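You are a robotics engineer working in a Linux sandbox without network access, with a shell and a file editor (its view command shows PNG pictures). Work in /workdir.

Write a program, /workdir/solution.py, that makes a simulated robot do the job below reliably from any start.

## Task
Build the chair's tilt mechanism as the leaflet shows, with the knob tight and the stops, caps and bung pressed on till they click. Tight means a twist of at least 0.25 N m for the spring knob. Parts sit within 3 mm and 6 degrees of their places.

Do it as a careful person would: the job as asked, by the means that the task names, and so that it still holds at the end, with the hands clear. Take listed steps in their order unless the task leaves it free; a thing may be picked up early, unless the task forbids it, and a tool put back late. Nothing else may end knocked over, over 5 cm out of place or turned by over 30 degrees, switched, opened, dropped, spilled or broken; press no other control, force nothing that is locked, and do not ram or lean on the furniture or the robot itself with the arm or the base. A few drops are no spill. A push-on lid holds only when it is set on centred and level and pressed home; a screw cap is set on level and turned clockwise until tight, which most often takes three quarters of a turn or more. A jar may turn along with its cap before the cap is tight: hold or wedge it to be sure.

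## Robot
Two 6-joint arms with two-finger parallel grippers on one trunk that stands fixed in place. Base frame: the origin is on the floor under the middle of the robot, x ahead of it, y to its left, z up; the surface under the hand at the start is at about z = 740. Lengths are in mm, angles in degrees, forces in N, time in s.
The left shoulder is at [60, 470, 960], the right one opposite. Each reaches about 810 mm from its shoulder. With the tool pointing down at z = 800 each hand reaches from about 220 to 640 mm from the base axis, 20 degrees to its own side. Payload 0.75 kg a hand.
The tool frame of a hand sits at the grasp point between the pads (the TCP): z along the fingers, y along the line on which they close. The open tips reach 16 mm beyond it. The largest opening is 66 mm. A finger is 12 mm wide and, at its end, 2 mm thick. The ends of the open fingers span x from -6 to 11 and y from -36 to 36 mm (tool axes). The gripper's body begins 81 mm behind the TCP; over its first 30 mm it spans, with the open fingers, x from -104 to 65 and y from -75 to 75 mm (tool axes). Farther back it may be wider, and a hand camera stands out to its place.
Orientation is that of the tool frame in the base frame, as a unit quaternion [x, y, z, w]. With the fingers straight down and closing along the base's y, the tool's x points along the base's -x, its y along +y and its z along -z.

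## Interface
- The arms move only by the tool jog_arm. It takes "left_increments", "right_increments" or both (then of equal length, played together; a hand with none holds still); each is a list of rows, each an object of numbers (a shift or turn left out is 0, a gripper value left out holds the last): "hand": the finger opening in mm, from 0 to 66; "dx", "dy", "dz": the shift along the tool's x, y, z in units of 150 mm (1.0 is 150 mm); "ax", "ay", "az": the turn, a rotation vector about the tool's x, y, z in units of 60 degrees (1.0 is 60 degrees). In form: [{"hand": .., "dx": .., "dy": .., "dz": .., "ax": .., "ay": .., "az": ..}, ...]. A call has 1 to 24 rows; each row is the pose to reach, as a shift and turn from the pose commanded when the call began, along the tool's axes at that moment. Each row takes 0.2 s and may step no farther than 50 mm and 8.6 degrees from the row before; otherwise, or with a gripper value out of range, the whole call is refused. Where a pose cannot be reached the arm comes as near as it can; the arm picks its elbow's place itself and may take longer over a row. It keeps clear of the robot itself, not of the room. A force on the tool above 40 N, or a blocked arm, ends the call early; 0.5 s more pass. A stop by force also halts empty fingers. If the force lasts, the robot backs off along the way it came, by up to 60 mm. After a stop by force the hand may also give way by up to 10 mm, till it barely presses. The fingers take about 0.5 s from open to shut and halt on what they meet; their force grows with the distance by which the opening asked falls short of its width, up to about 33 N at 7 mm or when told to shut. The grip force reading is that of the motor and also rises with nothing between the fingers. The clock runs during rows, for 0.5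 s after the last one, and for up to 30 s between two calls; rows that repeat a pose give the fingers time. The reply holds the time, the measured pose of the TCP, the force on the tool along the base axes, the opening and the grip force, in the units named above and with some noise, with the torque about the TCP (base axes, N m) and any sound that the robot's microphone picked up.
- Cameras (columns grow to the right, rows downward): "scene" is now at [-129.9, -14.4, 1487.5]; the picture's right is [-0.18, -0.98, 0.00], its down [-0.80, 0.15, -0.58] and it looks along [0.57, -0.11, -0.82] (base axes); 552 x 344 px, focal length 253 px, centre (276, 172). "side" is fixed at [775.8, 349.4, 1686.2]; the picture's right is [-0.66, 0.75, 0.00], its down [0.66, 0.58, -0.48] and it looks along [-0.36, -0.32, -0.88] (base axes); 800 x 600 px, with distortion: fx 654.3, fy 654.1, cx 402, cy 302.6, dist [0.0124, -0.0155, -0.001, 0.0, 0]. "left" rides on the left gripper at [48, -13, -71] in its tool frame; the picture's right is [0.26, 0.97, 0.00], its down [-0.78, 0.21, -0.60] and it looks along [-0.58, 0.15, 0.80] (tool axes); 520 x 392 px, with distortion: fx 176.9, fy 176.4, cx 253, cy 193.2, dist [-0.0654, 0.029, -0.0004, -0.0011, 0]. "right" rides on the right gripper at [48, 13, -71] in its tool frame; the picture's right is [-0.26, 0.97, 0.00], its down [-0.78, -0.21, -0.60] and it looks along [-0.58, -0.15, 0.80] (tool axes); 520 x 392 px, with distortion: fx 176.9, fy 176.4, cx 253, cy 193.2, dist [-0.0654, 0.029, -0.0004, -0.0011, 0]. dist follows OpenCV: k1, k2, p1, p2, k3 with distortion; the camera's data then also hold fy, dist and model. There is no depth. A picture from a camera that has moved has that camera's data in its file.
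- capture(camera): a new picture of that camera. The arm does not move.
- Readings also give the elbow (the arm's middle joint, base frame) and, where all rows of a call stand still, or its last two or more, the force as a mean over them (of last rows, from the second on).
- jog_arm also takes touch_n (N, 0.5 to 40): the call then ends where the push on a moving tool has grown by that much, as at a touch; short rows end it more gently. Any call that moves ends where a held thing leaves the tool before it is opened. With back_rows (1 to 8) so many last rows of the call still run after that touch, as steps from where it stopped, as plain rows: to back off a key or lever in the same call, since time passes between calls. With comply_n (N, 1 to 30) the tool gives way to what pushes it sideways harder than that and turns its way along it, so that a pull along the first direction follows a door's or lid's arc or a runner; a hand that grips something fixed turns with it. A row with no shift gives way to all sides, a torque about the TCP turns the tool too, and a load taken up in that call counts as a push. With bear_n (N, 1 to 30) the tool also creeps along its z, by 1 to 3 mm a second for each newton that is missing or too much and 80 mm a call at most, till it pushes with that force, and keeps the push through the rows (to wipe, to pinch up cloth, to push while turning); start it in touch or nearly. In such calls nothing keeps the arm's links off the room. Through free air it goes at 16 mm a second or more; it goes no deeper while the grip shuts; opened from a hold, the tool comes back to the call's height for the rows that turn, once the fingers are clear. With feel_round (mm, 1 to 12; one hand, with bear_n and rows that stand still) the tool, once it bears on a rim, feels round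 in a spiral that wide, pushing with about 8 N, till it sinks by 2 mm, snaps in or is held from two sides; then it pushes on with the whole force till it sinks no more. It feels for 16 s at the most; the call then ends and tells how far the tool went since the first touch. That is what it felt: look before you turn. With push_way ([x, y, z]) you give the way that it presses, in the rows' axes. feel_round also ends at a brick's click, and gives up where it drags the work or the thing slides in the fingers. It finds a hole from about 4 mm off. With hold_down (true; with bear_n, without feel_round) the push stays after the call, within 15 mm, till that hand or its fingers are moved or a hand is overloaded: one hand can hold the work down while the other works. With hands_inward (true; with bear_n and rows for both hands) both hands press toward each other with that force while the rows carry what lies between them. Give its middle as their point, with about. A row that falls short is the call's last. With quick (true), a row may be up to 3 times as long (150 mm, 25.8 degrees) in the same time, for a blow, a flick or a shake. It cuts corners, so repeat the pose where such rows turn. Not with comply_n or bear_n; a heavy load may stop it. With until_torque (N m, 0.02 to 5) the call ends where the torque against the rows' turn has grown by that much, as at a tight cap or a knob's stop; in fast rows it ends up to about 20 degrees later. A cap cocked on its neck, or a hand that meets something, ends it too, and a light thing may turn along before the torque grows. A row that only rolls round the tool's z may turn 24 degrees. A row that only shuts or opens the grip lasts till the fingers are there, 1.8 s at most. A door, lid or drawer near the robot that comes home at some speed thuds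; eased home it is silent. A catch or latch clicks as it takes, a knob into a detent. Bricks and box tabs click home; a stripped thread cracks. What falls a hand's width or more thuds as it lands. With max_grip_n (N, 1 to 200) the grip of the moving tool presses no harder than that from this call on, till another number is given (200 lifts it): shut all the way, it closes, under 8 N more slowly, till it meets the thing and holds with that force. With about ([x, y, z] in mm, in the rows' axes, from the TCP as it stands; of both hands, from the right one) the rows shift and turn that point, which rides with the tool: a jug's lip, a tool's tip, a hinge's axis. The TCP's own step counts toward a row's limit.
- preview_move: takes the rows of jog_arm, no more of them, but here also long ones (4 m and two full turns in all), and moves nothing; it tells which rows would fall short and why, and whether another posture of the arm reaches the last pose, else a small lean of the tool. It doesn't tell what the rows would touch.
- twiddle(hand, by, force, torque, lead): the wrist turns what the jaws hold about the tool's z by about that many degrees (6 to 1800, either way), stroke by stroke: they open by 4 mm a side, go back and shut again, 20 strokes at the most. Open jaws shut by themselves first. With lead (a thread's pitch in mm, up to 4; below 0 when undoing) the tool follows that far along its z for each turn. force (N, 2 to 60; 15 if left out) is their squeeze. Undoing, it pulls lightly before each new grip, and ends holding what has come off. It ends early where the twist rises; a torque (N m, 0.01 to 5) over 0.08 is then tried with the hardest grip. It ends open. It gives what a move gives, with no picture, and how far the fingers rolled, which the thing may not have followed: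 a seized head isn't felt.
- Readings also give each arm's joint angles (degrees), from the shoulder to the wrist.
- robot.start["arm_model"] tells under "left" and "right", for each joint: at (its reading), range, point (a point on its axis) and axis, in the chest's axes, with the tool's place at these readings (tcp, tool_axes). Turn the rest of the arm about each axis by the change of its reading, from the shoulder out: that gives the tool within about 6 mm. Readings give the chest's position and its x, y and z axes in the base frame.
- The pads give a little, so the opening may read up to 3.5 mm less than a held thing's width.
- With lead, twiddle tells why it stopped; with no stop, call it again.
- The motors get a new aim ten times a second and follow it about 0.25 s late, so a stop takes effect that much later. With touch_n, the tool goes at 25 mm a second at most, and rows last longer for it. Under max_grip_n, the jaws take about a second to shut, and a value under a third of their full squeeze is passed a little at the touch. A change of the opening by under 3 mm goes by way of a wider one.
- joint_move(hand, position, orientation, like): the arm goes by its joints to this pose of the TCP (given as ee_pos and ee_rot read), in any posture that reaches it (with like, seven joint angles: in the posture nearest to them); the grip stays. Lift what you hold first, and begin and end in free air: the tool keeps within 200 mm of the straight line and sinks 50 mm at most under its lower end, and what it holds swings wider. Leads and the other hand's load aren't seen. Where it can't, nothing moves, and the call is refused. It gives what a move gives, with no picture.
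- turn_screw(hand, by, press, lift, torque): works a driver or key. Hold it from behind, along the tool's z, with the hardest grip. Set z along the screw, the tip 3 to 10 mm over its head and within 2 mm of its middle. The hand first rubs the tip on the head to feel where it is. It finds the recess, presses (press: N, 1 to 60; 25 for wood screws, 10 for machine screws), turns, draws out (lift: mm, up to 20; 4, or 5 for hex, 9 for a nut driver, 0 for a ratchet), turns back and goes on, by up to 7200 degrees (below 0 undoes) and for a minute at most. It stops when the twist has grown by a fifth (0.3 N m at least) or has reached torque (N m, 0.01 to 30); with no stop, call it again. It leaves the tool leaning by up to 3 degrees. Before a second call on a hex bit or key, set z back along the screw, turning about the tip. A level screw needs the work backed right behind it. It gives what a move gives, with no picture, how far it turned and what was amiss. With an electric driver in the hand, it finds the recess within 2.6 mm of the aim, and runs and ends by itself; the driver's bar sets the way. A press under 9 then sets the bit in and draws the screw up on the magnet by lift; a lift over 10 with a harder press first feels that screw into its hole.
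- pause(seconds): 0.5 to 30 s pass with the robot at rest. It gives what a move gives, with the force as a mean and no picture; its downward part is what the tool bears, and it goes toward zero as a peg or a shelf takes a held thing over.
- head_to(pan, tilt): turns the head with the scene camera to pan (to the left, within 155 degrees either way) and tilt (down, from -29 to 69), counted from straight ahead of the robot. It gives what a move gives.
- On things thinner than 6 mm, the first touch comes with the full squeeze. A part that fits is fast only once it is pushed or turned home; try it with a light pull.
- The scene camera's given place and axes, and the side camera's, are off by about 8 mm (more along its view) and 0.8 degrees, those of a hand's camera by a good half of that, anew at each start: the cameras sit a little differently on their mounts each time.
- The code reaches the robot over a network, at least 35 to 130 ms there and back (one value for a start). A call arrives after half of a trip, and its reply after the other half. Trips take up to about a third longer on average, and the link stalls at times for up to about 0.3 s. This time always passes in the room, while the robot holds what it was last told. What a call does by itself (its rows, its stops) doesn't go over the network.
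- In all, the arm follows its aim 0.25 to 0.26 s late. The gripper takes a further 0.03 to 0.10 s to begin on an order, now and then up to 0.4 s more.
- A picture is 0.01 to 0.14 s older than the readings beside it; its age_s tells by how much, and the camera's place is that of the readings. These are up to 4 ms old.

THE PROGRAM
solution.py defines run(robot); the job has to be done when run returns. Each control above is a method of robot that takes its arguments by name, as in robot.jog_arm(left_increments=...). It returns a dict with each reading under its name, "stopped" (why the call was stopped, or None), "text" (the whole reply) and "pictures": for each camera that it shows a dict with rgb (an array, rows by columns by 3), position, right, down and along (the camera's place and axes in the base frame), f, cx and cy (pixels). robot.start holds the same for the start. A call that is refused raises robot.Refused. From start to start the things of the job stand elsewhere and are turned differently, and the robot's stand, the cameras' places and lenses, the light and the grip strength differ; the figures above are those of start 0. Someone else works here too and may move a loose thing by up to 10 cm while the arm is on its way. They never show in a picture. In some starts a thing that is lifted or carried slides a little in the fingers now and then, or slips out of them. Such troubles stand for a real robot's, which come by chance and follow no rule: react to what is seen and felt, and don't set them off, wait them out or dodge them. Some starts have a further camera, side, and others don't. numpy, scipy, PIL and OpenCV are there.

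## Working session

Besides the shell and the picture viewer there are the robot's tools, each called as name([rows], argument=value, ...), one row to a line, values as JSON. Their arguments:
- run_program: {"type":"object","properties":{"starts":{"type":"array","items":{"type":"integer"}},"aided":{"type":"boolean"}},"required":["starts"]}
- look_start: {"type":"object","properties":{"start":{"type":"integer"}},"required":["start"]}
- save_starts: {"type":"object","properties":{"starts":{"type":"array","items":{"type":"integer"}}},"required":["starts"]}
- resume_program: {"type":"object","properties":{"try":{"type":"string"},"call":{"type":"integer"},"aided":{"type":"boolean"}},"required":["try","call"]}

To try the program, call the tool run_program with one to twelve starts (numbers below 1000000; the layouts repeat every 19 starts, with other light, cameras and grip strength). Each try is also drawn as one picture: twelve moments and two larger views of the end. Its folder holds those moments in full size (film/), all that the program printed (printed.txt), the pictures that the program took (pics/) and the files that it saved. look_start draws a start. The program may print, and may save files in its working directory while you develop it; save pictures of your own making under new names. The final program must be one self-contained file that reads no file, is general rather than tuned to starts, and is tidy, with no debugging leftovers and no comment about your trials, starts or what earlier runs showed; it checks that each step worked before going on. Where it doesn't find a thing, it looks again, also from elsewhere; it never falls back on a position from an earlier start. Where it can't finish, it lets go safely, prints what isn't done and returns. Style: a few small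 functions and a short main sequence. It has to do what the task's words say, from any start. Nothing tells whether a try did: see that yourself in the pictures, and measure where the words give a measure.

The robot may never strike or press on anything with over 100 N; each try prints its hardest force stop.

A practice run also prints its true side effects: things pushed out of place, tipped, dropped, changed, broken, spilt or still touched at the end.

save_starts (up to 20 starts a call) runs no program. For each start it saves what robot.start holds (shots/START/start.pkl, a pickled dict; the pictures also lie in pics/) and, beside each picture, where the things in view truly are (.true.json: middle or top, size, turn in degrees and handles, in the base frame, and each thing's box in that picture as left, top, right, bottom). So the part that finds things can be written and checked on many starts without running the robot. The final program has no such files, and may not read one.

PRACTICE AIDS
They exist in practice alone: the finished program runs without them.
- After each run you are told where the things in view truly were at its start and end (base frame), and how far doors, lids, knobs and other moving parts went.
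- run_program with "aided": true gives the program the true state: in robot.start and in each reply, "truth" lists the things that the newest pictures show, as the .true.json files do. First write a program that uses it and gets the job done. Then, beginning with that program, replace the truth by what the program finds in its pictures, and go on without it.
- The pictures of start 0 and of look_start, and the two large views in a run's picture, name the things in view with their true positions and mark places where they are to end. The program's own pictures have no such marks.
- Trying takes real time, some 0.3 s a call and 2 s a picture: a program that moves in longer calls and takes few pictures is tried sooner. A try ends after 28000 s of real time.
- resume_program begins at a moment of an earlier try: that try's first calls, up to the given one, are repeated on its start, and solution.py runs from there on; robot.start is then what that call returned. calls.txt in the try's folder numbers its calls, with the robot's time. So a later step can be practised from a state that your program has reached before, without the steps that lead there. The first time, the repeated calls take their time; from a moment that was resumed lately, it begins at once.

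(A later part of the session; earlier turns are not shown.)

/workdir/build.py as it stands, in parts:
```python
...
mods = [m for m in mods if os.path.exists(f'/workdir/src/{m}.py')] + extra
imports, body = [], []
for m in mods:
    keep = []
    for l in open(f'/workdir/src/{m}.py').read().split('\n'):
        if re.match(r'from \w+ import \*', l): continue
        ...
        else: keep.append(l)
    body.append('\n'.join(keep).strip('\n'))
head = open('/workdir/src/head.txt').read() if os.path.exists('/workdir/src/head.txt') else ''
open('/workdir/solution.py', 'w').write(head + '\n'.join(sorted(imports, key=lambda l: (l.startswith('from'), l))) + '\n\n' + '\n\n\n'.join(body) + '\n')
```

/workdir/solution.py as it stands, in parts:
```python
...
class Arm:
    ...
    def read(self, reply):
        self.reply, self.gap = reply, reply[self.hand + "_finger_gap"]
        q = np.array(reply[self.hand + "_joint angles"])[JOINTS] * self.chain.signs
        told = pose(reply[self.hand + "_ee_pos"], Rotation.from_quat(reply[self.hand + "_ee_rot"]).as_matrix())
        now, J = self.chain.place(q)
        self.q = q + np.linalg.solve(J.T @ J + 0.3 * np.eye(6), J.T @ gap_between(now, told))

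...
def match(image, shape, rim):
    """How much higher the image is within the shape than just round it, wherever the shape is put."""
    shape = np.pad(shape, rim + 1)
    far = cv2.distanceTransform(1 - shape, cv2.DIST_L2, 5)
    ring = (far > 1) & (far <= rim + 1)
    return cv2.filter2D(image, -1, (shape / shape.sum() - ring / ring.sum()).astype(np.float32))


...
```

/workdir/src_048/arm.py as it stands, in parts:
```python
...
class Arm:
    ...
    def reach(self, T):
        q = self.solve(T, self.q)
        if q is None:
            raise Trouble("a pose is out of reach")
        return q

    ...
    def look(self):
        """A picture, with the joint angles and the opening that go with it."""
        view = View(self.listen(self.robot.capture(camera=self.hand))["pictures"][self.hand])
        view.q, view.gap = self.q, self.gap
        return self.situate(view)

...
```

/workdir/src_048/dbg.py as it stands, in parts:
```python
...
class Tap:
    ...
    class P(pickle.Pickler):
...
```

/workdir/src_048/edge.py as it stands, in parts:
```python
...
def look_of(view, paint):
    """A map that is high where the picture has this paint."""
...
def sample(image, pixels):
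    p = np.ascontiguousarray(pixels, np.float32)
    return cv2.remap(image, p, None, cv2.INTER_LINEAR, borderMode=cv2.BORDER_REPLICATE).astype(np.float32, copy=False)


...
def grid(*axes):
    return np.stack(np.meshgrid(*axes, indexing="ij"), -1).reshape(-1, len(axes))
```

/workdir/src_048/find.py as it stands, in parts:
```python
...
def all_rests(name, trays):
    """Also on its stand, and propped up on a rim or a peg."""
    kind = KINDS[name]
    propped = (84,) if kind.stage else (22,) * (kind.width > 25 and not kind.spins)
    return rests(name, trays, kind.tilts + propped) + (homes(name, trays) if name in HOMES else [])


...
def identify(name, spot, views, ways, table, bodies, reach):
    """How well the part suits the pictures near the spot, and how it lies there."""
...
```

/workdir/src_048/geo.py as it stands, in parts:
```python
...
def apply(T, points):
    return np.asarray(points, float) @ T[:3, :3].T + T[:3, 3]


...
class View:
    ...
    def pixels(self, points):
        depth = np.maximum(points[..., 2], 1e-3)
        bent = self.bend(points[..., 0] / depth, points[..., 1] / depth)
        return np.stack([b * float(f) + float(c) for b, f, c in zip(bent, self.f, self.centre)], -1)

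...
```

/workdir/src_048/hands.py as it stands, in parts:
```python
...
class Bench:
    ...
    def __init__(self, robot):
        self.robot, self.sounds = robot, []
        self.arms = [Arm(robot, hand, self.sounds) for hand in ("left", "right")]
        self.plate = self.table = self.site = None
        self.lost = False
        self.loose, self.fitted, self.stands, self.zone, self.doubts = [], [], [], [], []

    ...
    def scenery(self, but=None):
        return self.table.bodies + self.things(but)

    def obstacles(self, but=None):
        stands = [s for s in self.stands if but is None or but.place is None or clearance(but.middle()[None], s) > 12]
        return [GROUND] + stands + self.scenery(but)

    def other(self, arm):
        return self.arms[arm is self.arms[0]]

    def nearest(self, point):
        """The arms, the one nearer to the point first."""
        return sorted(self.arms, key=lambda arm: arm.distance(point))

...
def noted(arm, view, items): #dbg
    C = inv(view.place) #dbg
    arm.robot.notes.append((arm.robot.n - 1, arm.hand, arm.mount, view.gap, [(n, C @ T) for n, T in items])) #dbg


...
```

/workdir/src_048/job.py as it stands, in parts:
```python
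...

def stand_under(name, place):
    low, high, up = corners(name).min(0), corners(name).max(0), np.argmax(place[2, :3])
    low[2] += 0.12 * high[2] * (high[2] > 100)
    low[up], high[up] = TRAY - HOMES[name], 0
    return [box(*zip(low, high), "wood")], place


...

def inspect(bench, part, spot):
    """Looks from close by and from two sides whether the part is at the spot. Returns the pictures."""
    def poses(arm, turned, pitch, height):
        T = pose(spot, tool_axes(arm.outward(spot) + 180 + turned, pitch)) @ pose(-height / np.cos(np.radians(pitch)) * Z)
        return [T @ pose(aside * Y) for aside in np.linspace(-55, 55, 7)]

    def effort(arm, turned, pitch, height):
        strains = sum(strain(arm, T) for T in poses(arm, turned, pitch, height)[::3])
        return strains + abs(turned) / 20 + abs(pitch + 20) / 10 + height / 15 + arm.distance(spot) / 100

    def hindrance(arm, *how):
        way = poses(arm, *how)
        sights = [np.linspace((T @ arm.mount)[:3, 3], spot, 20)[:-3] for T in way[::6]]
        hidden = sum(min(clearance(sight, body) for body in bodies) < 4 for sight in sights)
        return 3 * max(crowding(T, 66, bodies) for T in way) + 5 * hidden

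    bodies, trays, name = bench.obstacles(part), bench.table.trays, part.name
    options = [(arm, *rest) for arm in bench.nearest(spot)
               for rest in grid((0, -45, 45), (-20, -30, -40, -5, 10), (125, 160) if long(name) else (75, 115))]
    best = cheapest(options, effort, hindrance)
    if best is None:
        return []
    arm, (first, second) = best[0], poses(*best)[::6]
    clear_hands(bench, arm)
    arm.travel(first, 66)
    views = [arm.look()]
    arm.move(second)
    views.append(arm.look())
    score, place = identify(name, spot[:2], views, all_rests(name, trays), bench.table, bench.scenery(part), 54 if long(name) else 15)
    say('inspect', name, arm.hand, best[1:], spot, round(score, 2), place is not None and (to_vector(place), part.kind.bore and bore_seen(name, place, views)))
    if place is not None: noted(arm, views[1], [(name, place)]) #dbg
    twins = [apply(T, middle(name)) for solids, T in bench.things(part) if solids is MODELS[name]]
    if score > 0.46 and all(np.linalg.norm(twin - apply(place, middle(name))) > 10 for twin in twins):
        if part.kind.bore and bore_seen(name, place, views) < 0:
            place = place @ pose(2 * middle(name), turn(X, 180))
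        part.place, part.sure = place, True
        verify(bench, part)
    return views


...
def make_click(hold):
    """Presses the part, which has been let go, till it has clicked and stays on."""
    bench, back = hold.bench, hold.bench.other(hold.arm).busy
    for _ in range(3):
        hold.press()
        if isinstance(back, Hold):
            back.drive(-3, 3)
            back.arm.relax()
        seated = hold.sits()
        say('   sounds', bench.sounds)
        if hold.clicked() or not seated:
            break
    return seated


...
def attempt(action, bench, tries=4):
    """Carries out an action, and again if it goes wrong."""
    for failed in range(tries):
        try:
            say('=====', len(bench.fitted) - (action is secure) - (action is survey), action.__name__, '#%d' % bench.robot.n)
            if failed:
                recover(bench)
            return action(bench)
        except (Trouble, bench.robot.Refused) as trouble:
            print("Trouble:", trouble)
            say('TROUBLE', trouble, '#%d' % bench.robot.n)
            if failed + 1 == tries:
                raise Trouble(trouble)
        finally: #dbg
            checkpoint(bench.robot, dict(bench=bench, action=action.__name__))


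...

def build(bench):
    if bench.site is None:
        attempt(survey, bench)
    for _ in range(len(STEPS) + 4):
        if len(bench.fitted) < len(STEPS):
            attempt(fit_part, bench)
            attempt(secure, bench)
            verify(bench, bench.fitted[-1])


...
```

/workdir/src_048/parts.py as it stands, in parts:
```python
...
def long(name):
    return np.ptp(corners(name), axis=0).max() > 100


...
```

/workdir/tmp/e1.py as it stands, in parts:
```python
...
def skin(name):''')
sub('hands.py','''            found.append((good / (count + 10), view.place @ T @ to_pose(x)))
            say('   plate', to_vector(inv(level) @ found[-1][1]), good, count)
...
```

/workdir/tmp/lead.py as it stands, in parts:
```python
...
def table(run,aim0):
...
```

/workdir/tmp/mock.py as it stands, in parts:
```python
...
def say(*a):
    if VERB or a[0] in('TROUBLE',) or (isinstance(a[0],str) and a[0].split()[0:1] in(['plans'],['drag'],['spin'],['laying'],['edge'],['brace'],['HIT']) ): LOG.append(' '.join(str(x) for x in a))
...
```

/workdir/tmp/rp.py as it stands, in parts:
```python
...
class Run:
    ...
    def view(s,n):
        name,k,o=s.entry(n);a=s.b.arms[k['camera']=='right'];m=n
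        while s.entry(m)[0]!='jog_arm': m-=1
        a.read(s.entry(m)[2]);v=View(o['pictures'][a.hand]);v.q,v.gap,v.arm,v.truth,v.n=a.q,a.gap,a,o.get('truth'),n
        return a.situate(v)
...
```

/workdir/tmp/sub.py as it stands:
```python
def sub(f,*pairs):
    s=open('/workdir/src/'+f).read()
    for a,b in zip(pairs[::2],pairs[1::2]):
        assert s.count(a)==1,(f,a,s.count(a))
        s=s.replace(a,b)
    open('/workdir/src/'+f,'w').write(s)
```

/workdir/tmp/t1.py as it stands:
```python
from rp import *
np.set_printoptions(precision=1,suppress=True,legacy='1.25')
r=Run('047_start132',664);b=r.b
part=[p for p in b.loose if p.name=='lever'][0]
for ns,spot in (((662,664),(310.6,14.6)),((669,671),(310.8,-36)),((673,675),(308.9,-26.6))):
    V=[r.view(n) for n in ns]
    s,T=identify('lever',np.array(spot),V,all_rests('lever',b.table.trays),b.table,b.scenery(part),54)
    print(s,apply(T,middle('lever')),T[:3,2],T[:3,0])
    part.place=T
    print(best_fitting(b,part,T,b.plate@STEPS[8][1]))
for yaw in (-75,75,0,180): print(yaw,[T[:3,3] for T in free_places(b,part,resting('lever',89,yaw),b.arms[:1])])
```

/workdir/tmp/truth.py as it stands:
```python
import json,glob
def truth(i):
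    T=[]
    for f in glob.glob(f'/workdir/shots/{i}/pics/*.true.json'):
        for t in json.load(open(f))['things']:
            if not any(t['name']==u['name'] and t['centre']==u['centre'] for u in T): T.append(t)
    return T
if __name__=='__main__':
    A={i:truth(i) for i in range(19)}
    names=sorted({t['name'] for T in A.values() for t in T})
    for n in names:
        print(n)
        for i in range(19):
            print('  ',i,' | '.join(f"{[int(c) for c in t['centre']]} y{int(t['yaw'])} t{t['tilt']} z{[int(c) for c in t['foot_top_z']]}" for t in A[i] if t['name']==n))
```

View /workdir/runs/048_start147/film.png

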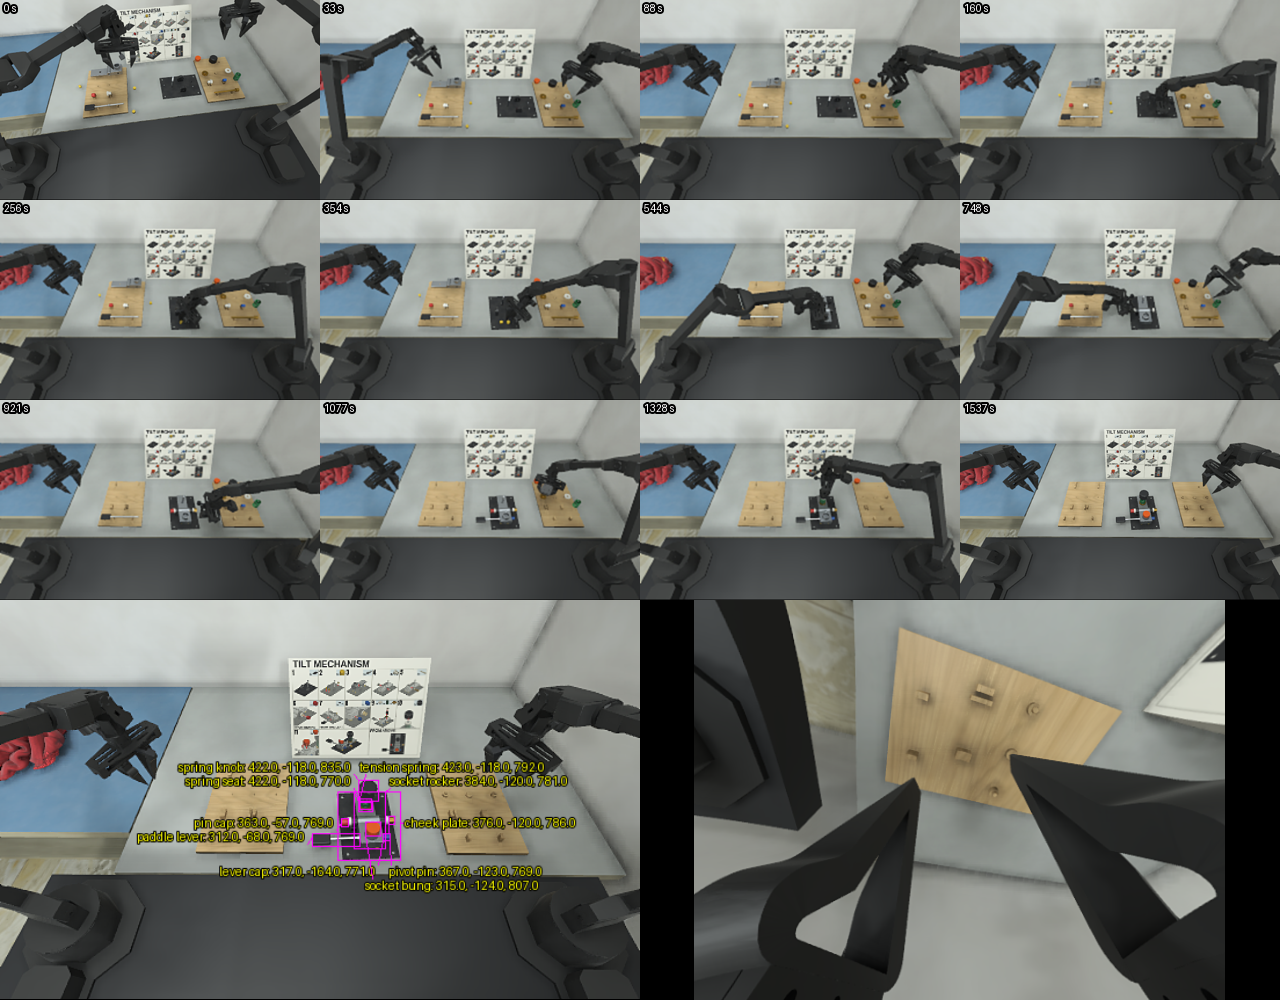

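```bash
cd /workdir; cat > src/head.txt <<'E'
"""Builds the chair's tilt mechanism in the leaflet's order.

Parts are found by fitting models of them to the edges in the hand cameras' pictures. The soft
joints are led past their friction, each part is felt into its seat, and each step is checked by
sight, sound or torque. Lengths are in mm, angles in degrees, and poses are 4 x 4 matrices.
"""
E
python - <<'E'
s=open('/workdir/build.py').read()
s=s.replace("""    body.append('\\n'.join(keep).strip('\\n'))""","""    text = re.sub(r'\\n{4,}', '\\n\\n\\n', '\\n'.join(keep).strip('\\n'))
    text = re.sub(r'\\n\\n\\n(?=    def )', '\\n\\n', text)
    gap = '\\n\\n\\n' if re.match('(def|class) ', text) else '\\n\\n'
    body.append('# ' + TITLES[m] + gap + text if m in TITLES else text)""")
s=s.replace("imports, body = [], []","""imports, body = [], []
TITLES = dict(geo='Poses, solids and cameras', edge='Fitting models to the edges in pictures', parts='The parts, the hand, and the steps of the leaflet',
              arm='Moving the arms', survey='Finding the plate and the errors of the arms', find='Finding the trays and the loose parts',
              plan='Choosing grasps', hands='Taking, holding and fitting a part', job='The job')""")
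s=s.replace("""'\\n'.join(sorted(imports, key=lambda l: (l.startswith('from'), l)))""","""'\\n'.join(sorted(imports, key=lambda l: (l.split()[1] not in ('re', 'functools'), l.startswith('from'), l))).replace('\\nimport cv2', '\\n\\nimport cv2')""")
open('/workdir/build.py','w').write(s)
E
cd tmp; python - <<'E'
from sub import sub
sub('job.py',
'''        except (Trouble, bench.robot.Refused) as trouble:
            print("Trouble:", trouble)''','''        except bench.mishaps as trouble:
            print("Trouble:", trouble)''',
'''        except (Trouble, bench.robot.Refused) as trouble:
            print("Trouble on leaving:", trouble)''','''        except bench.mishaps as trouble:
            print("Trouble on leaving:", trouble)''',
'''def build(bench):
    if bench.site is None:
        attempt(survey, bench)
''','''def build(bench):
    """Takes the leaflet's steps in turn; a part that does not stay in its seat is fitted anew."""
    if bench.site is None: #dbg
        attempt(survey, bench) #dbg
''',
'''    try:
        build(bench)
    except Trouble as trouble:
        bench.doubts''','''    try:
        attempt(survey, bench)
        build(bench)
    except Trouble as trouble:
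        bench.doubts''',
'''def stand_under(name, place):
''','''def stand_under(name, place):
    """The room that the stand of a part takes, as a body."""
''')
sub('hands.py',"        self.lost = False\n","        self.lost, self.mishaps = False, (Trouble, robot.Refused, ValueError)\n")
E
cd ..; python build.py final; python -m py_compile solution.py; wc -l solution.py; python -m pyflakes solution.py 2>&1 | head; grep -n -E "dbg|say|note|pickle|open\(|truth|#" solution.py; awk 'length>140' solution.py | wc -l; head -30 solution.py
```

```text
2203 solution.py
python3.13: No module named pyflakes
16:# Poses, solids and cameras
233:# Fitting models to the edges in pictures
382:# The parts, the hand, and the steps of the leaflet
546:# Moving the arms
852:# Finding the plate and the errors of the arms
988:# Finding the trays and the loose parts
1216:# Choosing grasps
1325:# Taking, holding and fitting a part
1685:# The job
1869:    """After a mishap, puts a carried part aside or notes where it fell, and looks anew for what may have moved."""
1
"""Builds the chair's tilt mechanism in the leaflet's order.

Parts are found by fitting models of them to the edges in the hand cameras' pictures. The soft
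joints are led past their friction, each part is felt into its seat, and each step is checked by
sight, sound or torque. Lengths are in mm, angles in degrees, and poses are 4 x 4 matrices.
"""
import re
from functools import lru_cache

import cv2
import numpy as np
from scipy.optimize import least_squares
from scipy.spatial import ConvexHull
from scipy.spatial.transform import Rotation

# Poses, solids and cameras

X, Y, Z = np.eye(3)


def unit(v):
    v = np.asarray(v, float)
    return v / np.maximum(np.linalg.norm(v, axis=-1, keepdims=True), 1e-12)


def pose(p=(0, 0, 0), R=None):
    T = np.eye(4)
    T[:3, 3] = p
    if R is not None:
        T[:3, :3] = R
```

```bash
cd /workdir; cat > tmp/lint.py <<'E'
import ast,collections,builtins,symtable
src=open('/workdir/solution.py').read();t=ast.parse(src)
loads=collections.Counter(n.id for n in ast.walk(t) if isinstance(n,ast.Name) and isinstance(n.ctx,ast.Load))
attrs=collections.Counter(n.attr for n in ast.walk(t) if isinstance(n,ast.Attribute) and isinstance(n.ctx,ast.Load))
top=set()
for n in t.body:
    if isinstance(n,(ast.FunctionDef,ast.ClassDef)): names=[n.name]
    elif isinstance(n,ast.Assign): names=[m.id for x in n.targets for m in ast.walk(x) if isinstance(m,ast.Name)]
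    elif isinstance(n,(ast.Import,ast.ImportFrom)): names=[a.asname or a.name for a in n.names]
    else: names=[]
    for k in names:
        if k in top: print('dup',k)
        top.add(k)
        if not loads[k] and k!='run': print('unused top',k)
for f in ast.walk(t):
    if isinstance(f,ast.ClassDef):
        for m in f.body:
            if isinstance(m,ast.FunctionDef) and not attrs[m.name] and m.name!='__init__': print('unused method',m.name)
    if isinstance(f,ast.FunctionDef):
        st={n.id for n in ast.walk(f) if isinstance(n,ast.Name) and isinstance(n.ctx,ast.Store)}|{a.arg for a in f.args.args}
        ld={n.id for n in ast.walk(f) if isinstance(n,ast.Name) and isinstance(n.ctx,ast.Load)}
        for k in st-ld-{'_','self'}: print('unused local',f.name,k)
        if f.end_lineno-f.lineno>30: print('long',f.name,f.end_lineno-f.lineno)
for n in ast.walk(t):
    if isinstance(n,ast.Attribute) and isinstance(n.ctx,ast.Store) and not attrs[n.attr]: print('unused attr',n.attr)
def walk(s):
    for y in s.get_symbols():
        if y.is_global() and y.is_referenced() and y.get_name() not in top and not hasattr(builtins,y.get_name()): print('undefined',s.get_name(),y.get_name())
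    for c in s.get_children(): walk(c)
walk(symtable.symtable(src,'s','exec'))
E
python tmp/lint.py; awk 'length>140' solution.py; sed -n '/^def attempt/,$p' solution.py
```

```text
long fit 32
long approach 33
long inspect 34
unused local make_click bench
unused local edges eye
undefined top side
undefined top peg
undefined top x
undefined top z
undefined top y
undefined top v
            across, along = (np.ptp(sample(look_of(view, "dark"), view.pixels(apply(T, P[inner]))[:, None] + steps * way[inner, None]), axis=1)
def attempt(action, bench, tries=4):
    """Carries out an action, and again if it goes wrong."""
    for failed in range(tries):
        try:
            if failed:
                recover(bench)
            return action(bench)
        except bench.mishaps as trouble:
            print("Trouble:", trouble)
            if failed + 1 == tries:
                raise Trouble(trouble)


def leave(bench):
    """Puts down whatever is carried and takes both hands away."""
    for action in (recover, lambda bench: clear_hands(bench, bench.arms[0]), lambda bench: clear_hands(bench, bench.arms[1])):
        try:
            action(bench)
        except bench.mishaps as trouble:
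            print("Trouble on leaving:", trouble)


def build(bench):
    """Takes the leaflet's steps in turn; a part that does not stay in its seat is fitted anew."""
    for _ in range(len(STEPS) + 4):
        if len(bench.fitted) < len(STEPS):
            attempt(fit_part, bench)
            attempt(secure, bench)


def run(robot):
    bench = Bench(robot)
    try:
        attempt(survey, bench)
        build(bench)
    except Trouble as trouble:
        bench.doubts.append(str(trouble))
    leave(bench)
    undone = bench.doubts + ["the %s is not fitted" % name for name, _ in STEPS[len(bench.fitted):]]
    print("Not done: " + "; ".join(undone) if undone else "The mechanism is built.")
```

```bash
cd /workdir/tmp; python - <<'E'
from sub import sub
sub('job.py',
'''    bench, back = hold.bench, hold.bench.other(hold.arm).busy
''','''    back = hold.bench.other(hold.arm).busy
''',
"say('   sounds', bench.sounds)","say('   sounds', hold.bench.sounds)",
'''def inspect(bench, part, spot):
    """Looks from close by and from two sides whether the part is at the spot. Returns the pictures."""
''','''def close_ups(bench, part, spot):
    """Two pictures of the spot where the part may be, from close by and from two sides; none if it is out of reach."""
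''',
'''    bodies, trays, name = bench.obstacles(part), bench.table.trays, part.name
    options = [(arm, *rest) for arm in bench.nearest(spot)
               for rest in grid((0, -45, 45), (-20, -30, -40, -5, 10), (125, 160) if long(name) else (75, 115))]''',
'''    bodies, heights = bench.obstacles(part), (125, 160) if long(part.name) else (75, 115)
    options = [(arm, *rest) for arm in bench.nearest(spot) for rest in grid((0, -45, 45), (-20, -30, -40, -5, 10), heights)]''',
'''    views.append(arm.look())
    score, place = identify(name, spot[:2], views, all_rests(name, trays), bench.table, bench.scenery(part), 54 if long(name) else 15)
    say('inspect', name, arm.hand, best[1:], spot,''','''    say('close', arm.hand, best[1:])
    return views + [arm.look()]


def inspect(bench, part, spot):
    """Looks whether the part is at the spot, and how it lies. Returns the pictures."""
    name, views = part.name, close_ups(bench, part, spot)
    ways = all_rests(name, bench.table.trays)
    score, place = identify(name, spot[:2], views, ways, bench.table, bench.scenery(part), 54 if long(name) else 15)
    say('inspect', name, spot,''',
'''    if place is not None: noted(arm, views[1], [(name, place)]) #dbg
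''','''    if place is not None: noted(min(bench.arms, key=lambda a: np.abs(a.q - views[1].q).max()), views[1], [(name, place)]) #dbg
''')
sub('find.py',
'''            across, along = (np.ptp(sample(look_of(view, "dark"), view.pixels(apply(T, P[inner]))[:, None] + steps * way[inner, None]), axis=1)
''','''            pixels = view.pixels(apply(T, P[inner]))[:, None]
            across, along = (np.ptp(sample(look_of(view, "dark"), pixels + steps * way[inner, None]), axis=1)
''')
E
cd ..; sed -n '/^def best_views/,/^def likeness/p' src/find.py; python build.py aid y2; cd tmp; OMP_NUM_THREADS=1 python mock.py 12 | tail -3; OMP_NUM_THREADS=1 python t1.py | head -4; cd ..; python build.py final; python tmp/lint.py | grep -v "undefined top"
```

```text
def best_views(views, point, count):
    """The views that have the point nearest and in the clear."""
    weights = [how_well_seen(view, point[None, None])[1].item() for view in views]
    return [views[k] for k in np.argsort(weights)[::-1][:count] if weights[k] > 0.15 * max(weights)]


def likeness(name, place, views, bodies, moves=np.eye(4)[None], width=1.5):
   identify 0.67/0.54 0.39/0.37 0.74/0.65 0.23/0.28 0.57/0.45 0.65/0.57 0.47/0.44 0.54/0.53
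0.7398175941456834 [309.1  13.1 754.4] [0.  1.  0.1] [ 0.  -0.1  1. ]
plans lever [('left', 4.4)]
<plan.Plan object at 0x7f7f3d424050>
long fit 32
long approach 33
unused local edges eyeTraceback (most recent call last):
  File "/workdir/tmp/mock.py", line 89, in <module>
    for i in sys.argv[1:]: one(int(i))
                           ~~~^^^^^^^^
  File "/workdir/tmp/mock.py", line 85, in one
    try: fit_part(B);secure(B);fails=0
         ~~~~~~~~^^^
  File "solution.py", line 2231, in fit_part
    place_plate(bench)
    ~~~~~~~~~~~^^^^^^^
  File "solution.py", line 2117, in place_plate
    clear_way(bench, [bench.plate, there, turned, bench.site], [there] * int(far))
    ~~~~~~~~~^^^^^^^^^^^^^^^^^^^^^^^^^^^^^^^^^^^^^^^^^^^^^^^^^^^^^^^^^^^^^^^^^^^^^
  File "solution.py", line 2032, in clear_way
    locate(bench, part)
    ~~~~~~^^^^^^^^^^^^^
  File "solution.py", line 1873, in locate
    views = inspect(bench, part, spot) if stage == 0 else look_round(bench, spot if stage == 1 else None)
            ~~~~~~~^^^^^^^^^^^^^^^^^^^
  File "solution.py", line 1846, in inspect
    if place is not None: noted(min(bench.arms, key=lambda a: np.abs(a.q - views[1].q).max()), views[1], [(name, place)]) #dbg
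                                ~~~^^^^^^^^^^^^^^^^^^^^^^^^^^^^^^^^^^^^^^^^^^^^^^^^^^^^^^^^^^
  File "solution.py", line 1846, in <lambda>
    if place is not None: noted(min(bench.arms, key=lambda a: np.abs(a.q - views[1].q).max()), views[1], [(name, place)]) #dbg
                                                                           ^^^^^^^^^^
AttributeError: 'V' object has no attribute 'q'
```

```bash
cd /workdir; grep -n "class V" -A6 tmp/mock.py | head -30; wc -l solution.py; ls
```

```text
42:class V: place=np.eye(4)
43-Arm.look=lambda s:V();Bench.relock=lambda *a:None
44-g['likeness']=lambda n,p,v,b,m=np.eye(4)[None],w=1:1-np.linalg.norm(m[:,:3,3],axis=1)/100
45-def adj(n,p,*a,**k): return p,1
46-g['judge']=lambda n,p,*a,**k:(1,p);Hold.sits=lambda s:True;adj.last=();g['adjust']=adj
47-def ident(name,spot,*a):
48-    p=min((p for p in B.loose if p.name==name),key=lambda p:np.linalg.norm(p.middle()[:2]-spot))
2209 solution.py
__pycache__
build.py
dev
lib
lib_v1
lib_v2
pics
runs
shots
show.py
solution.py
src
src_042
src_044
src_046
src_047
src_048
start0
tmp
```

```bash
cd /workdir; sed -i 's/^class V: place=np.eye(4)$/class V: place=np.eye(4); q=np.zeros(6)/' tmp/mock.py; python build.py aid y2; cd tmp; OMP_NUM_THREADS=1 timeout 500 python mock.py 12 2>&1 | tail -20; cd ..; python build.py final; python tmp/lint.py; python -c "import ast;ast.parse(open('solution.py').read())"; wc -l solution.py
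```

```text
plans stop [('right', 7.1), None]
plans stop [None, ('left', 23.2)]
   laying 0 left [410.  77. 740.] 7.5
plans stop [('right', 10.4), ('left', 16.8)]
plans stop [('right', 10.4), ('left', 16.8)]
plans rocker [None, ('left', 0.8)]
plans bush [('right', 5.5)]
brace left ((-62, 18, 4), 240, 0)
plans bush [('left', 6.1)]
brace right ((62, 40, 4), 150, 0)
plans pin [('right', 4.4)]
plans pin cap [('left', 3.2)]
plans lever [('left', 7.7)]
brace right ((62, -88, 4), 90, 15)
plans lever cap [('right', 3.3)]
plans seat [('right', 5.8), None]
plans spring [('right', 0.6), None]
plans washer [('right', 3.3), None]
plans knob [('right', 0.9), None]
plans bung [('right', 4.3), None]
long fit 32
long approach 33
unused local edges eye
undefined top side
undefined top peg
undefined top x
undefined top z
undefined top y
undefined top v
2209 solution.py
```

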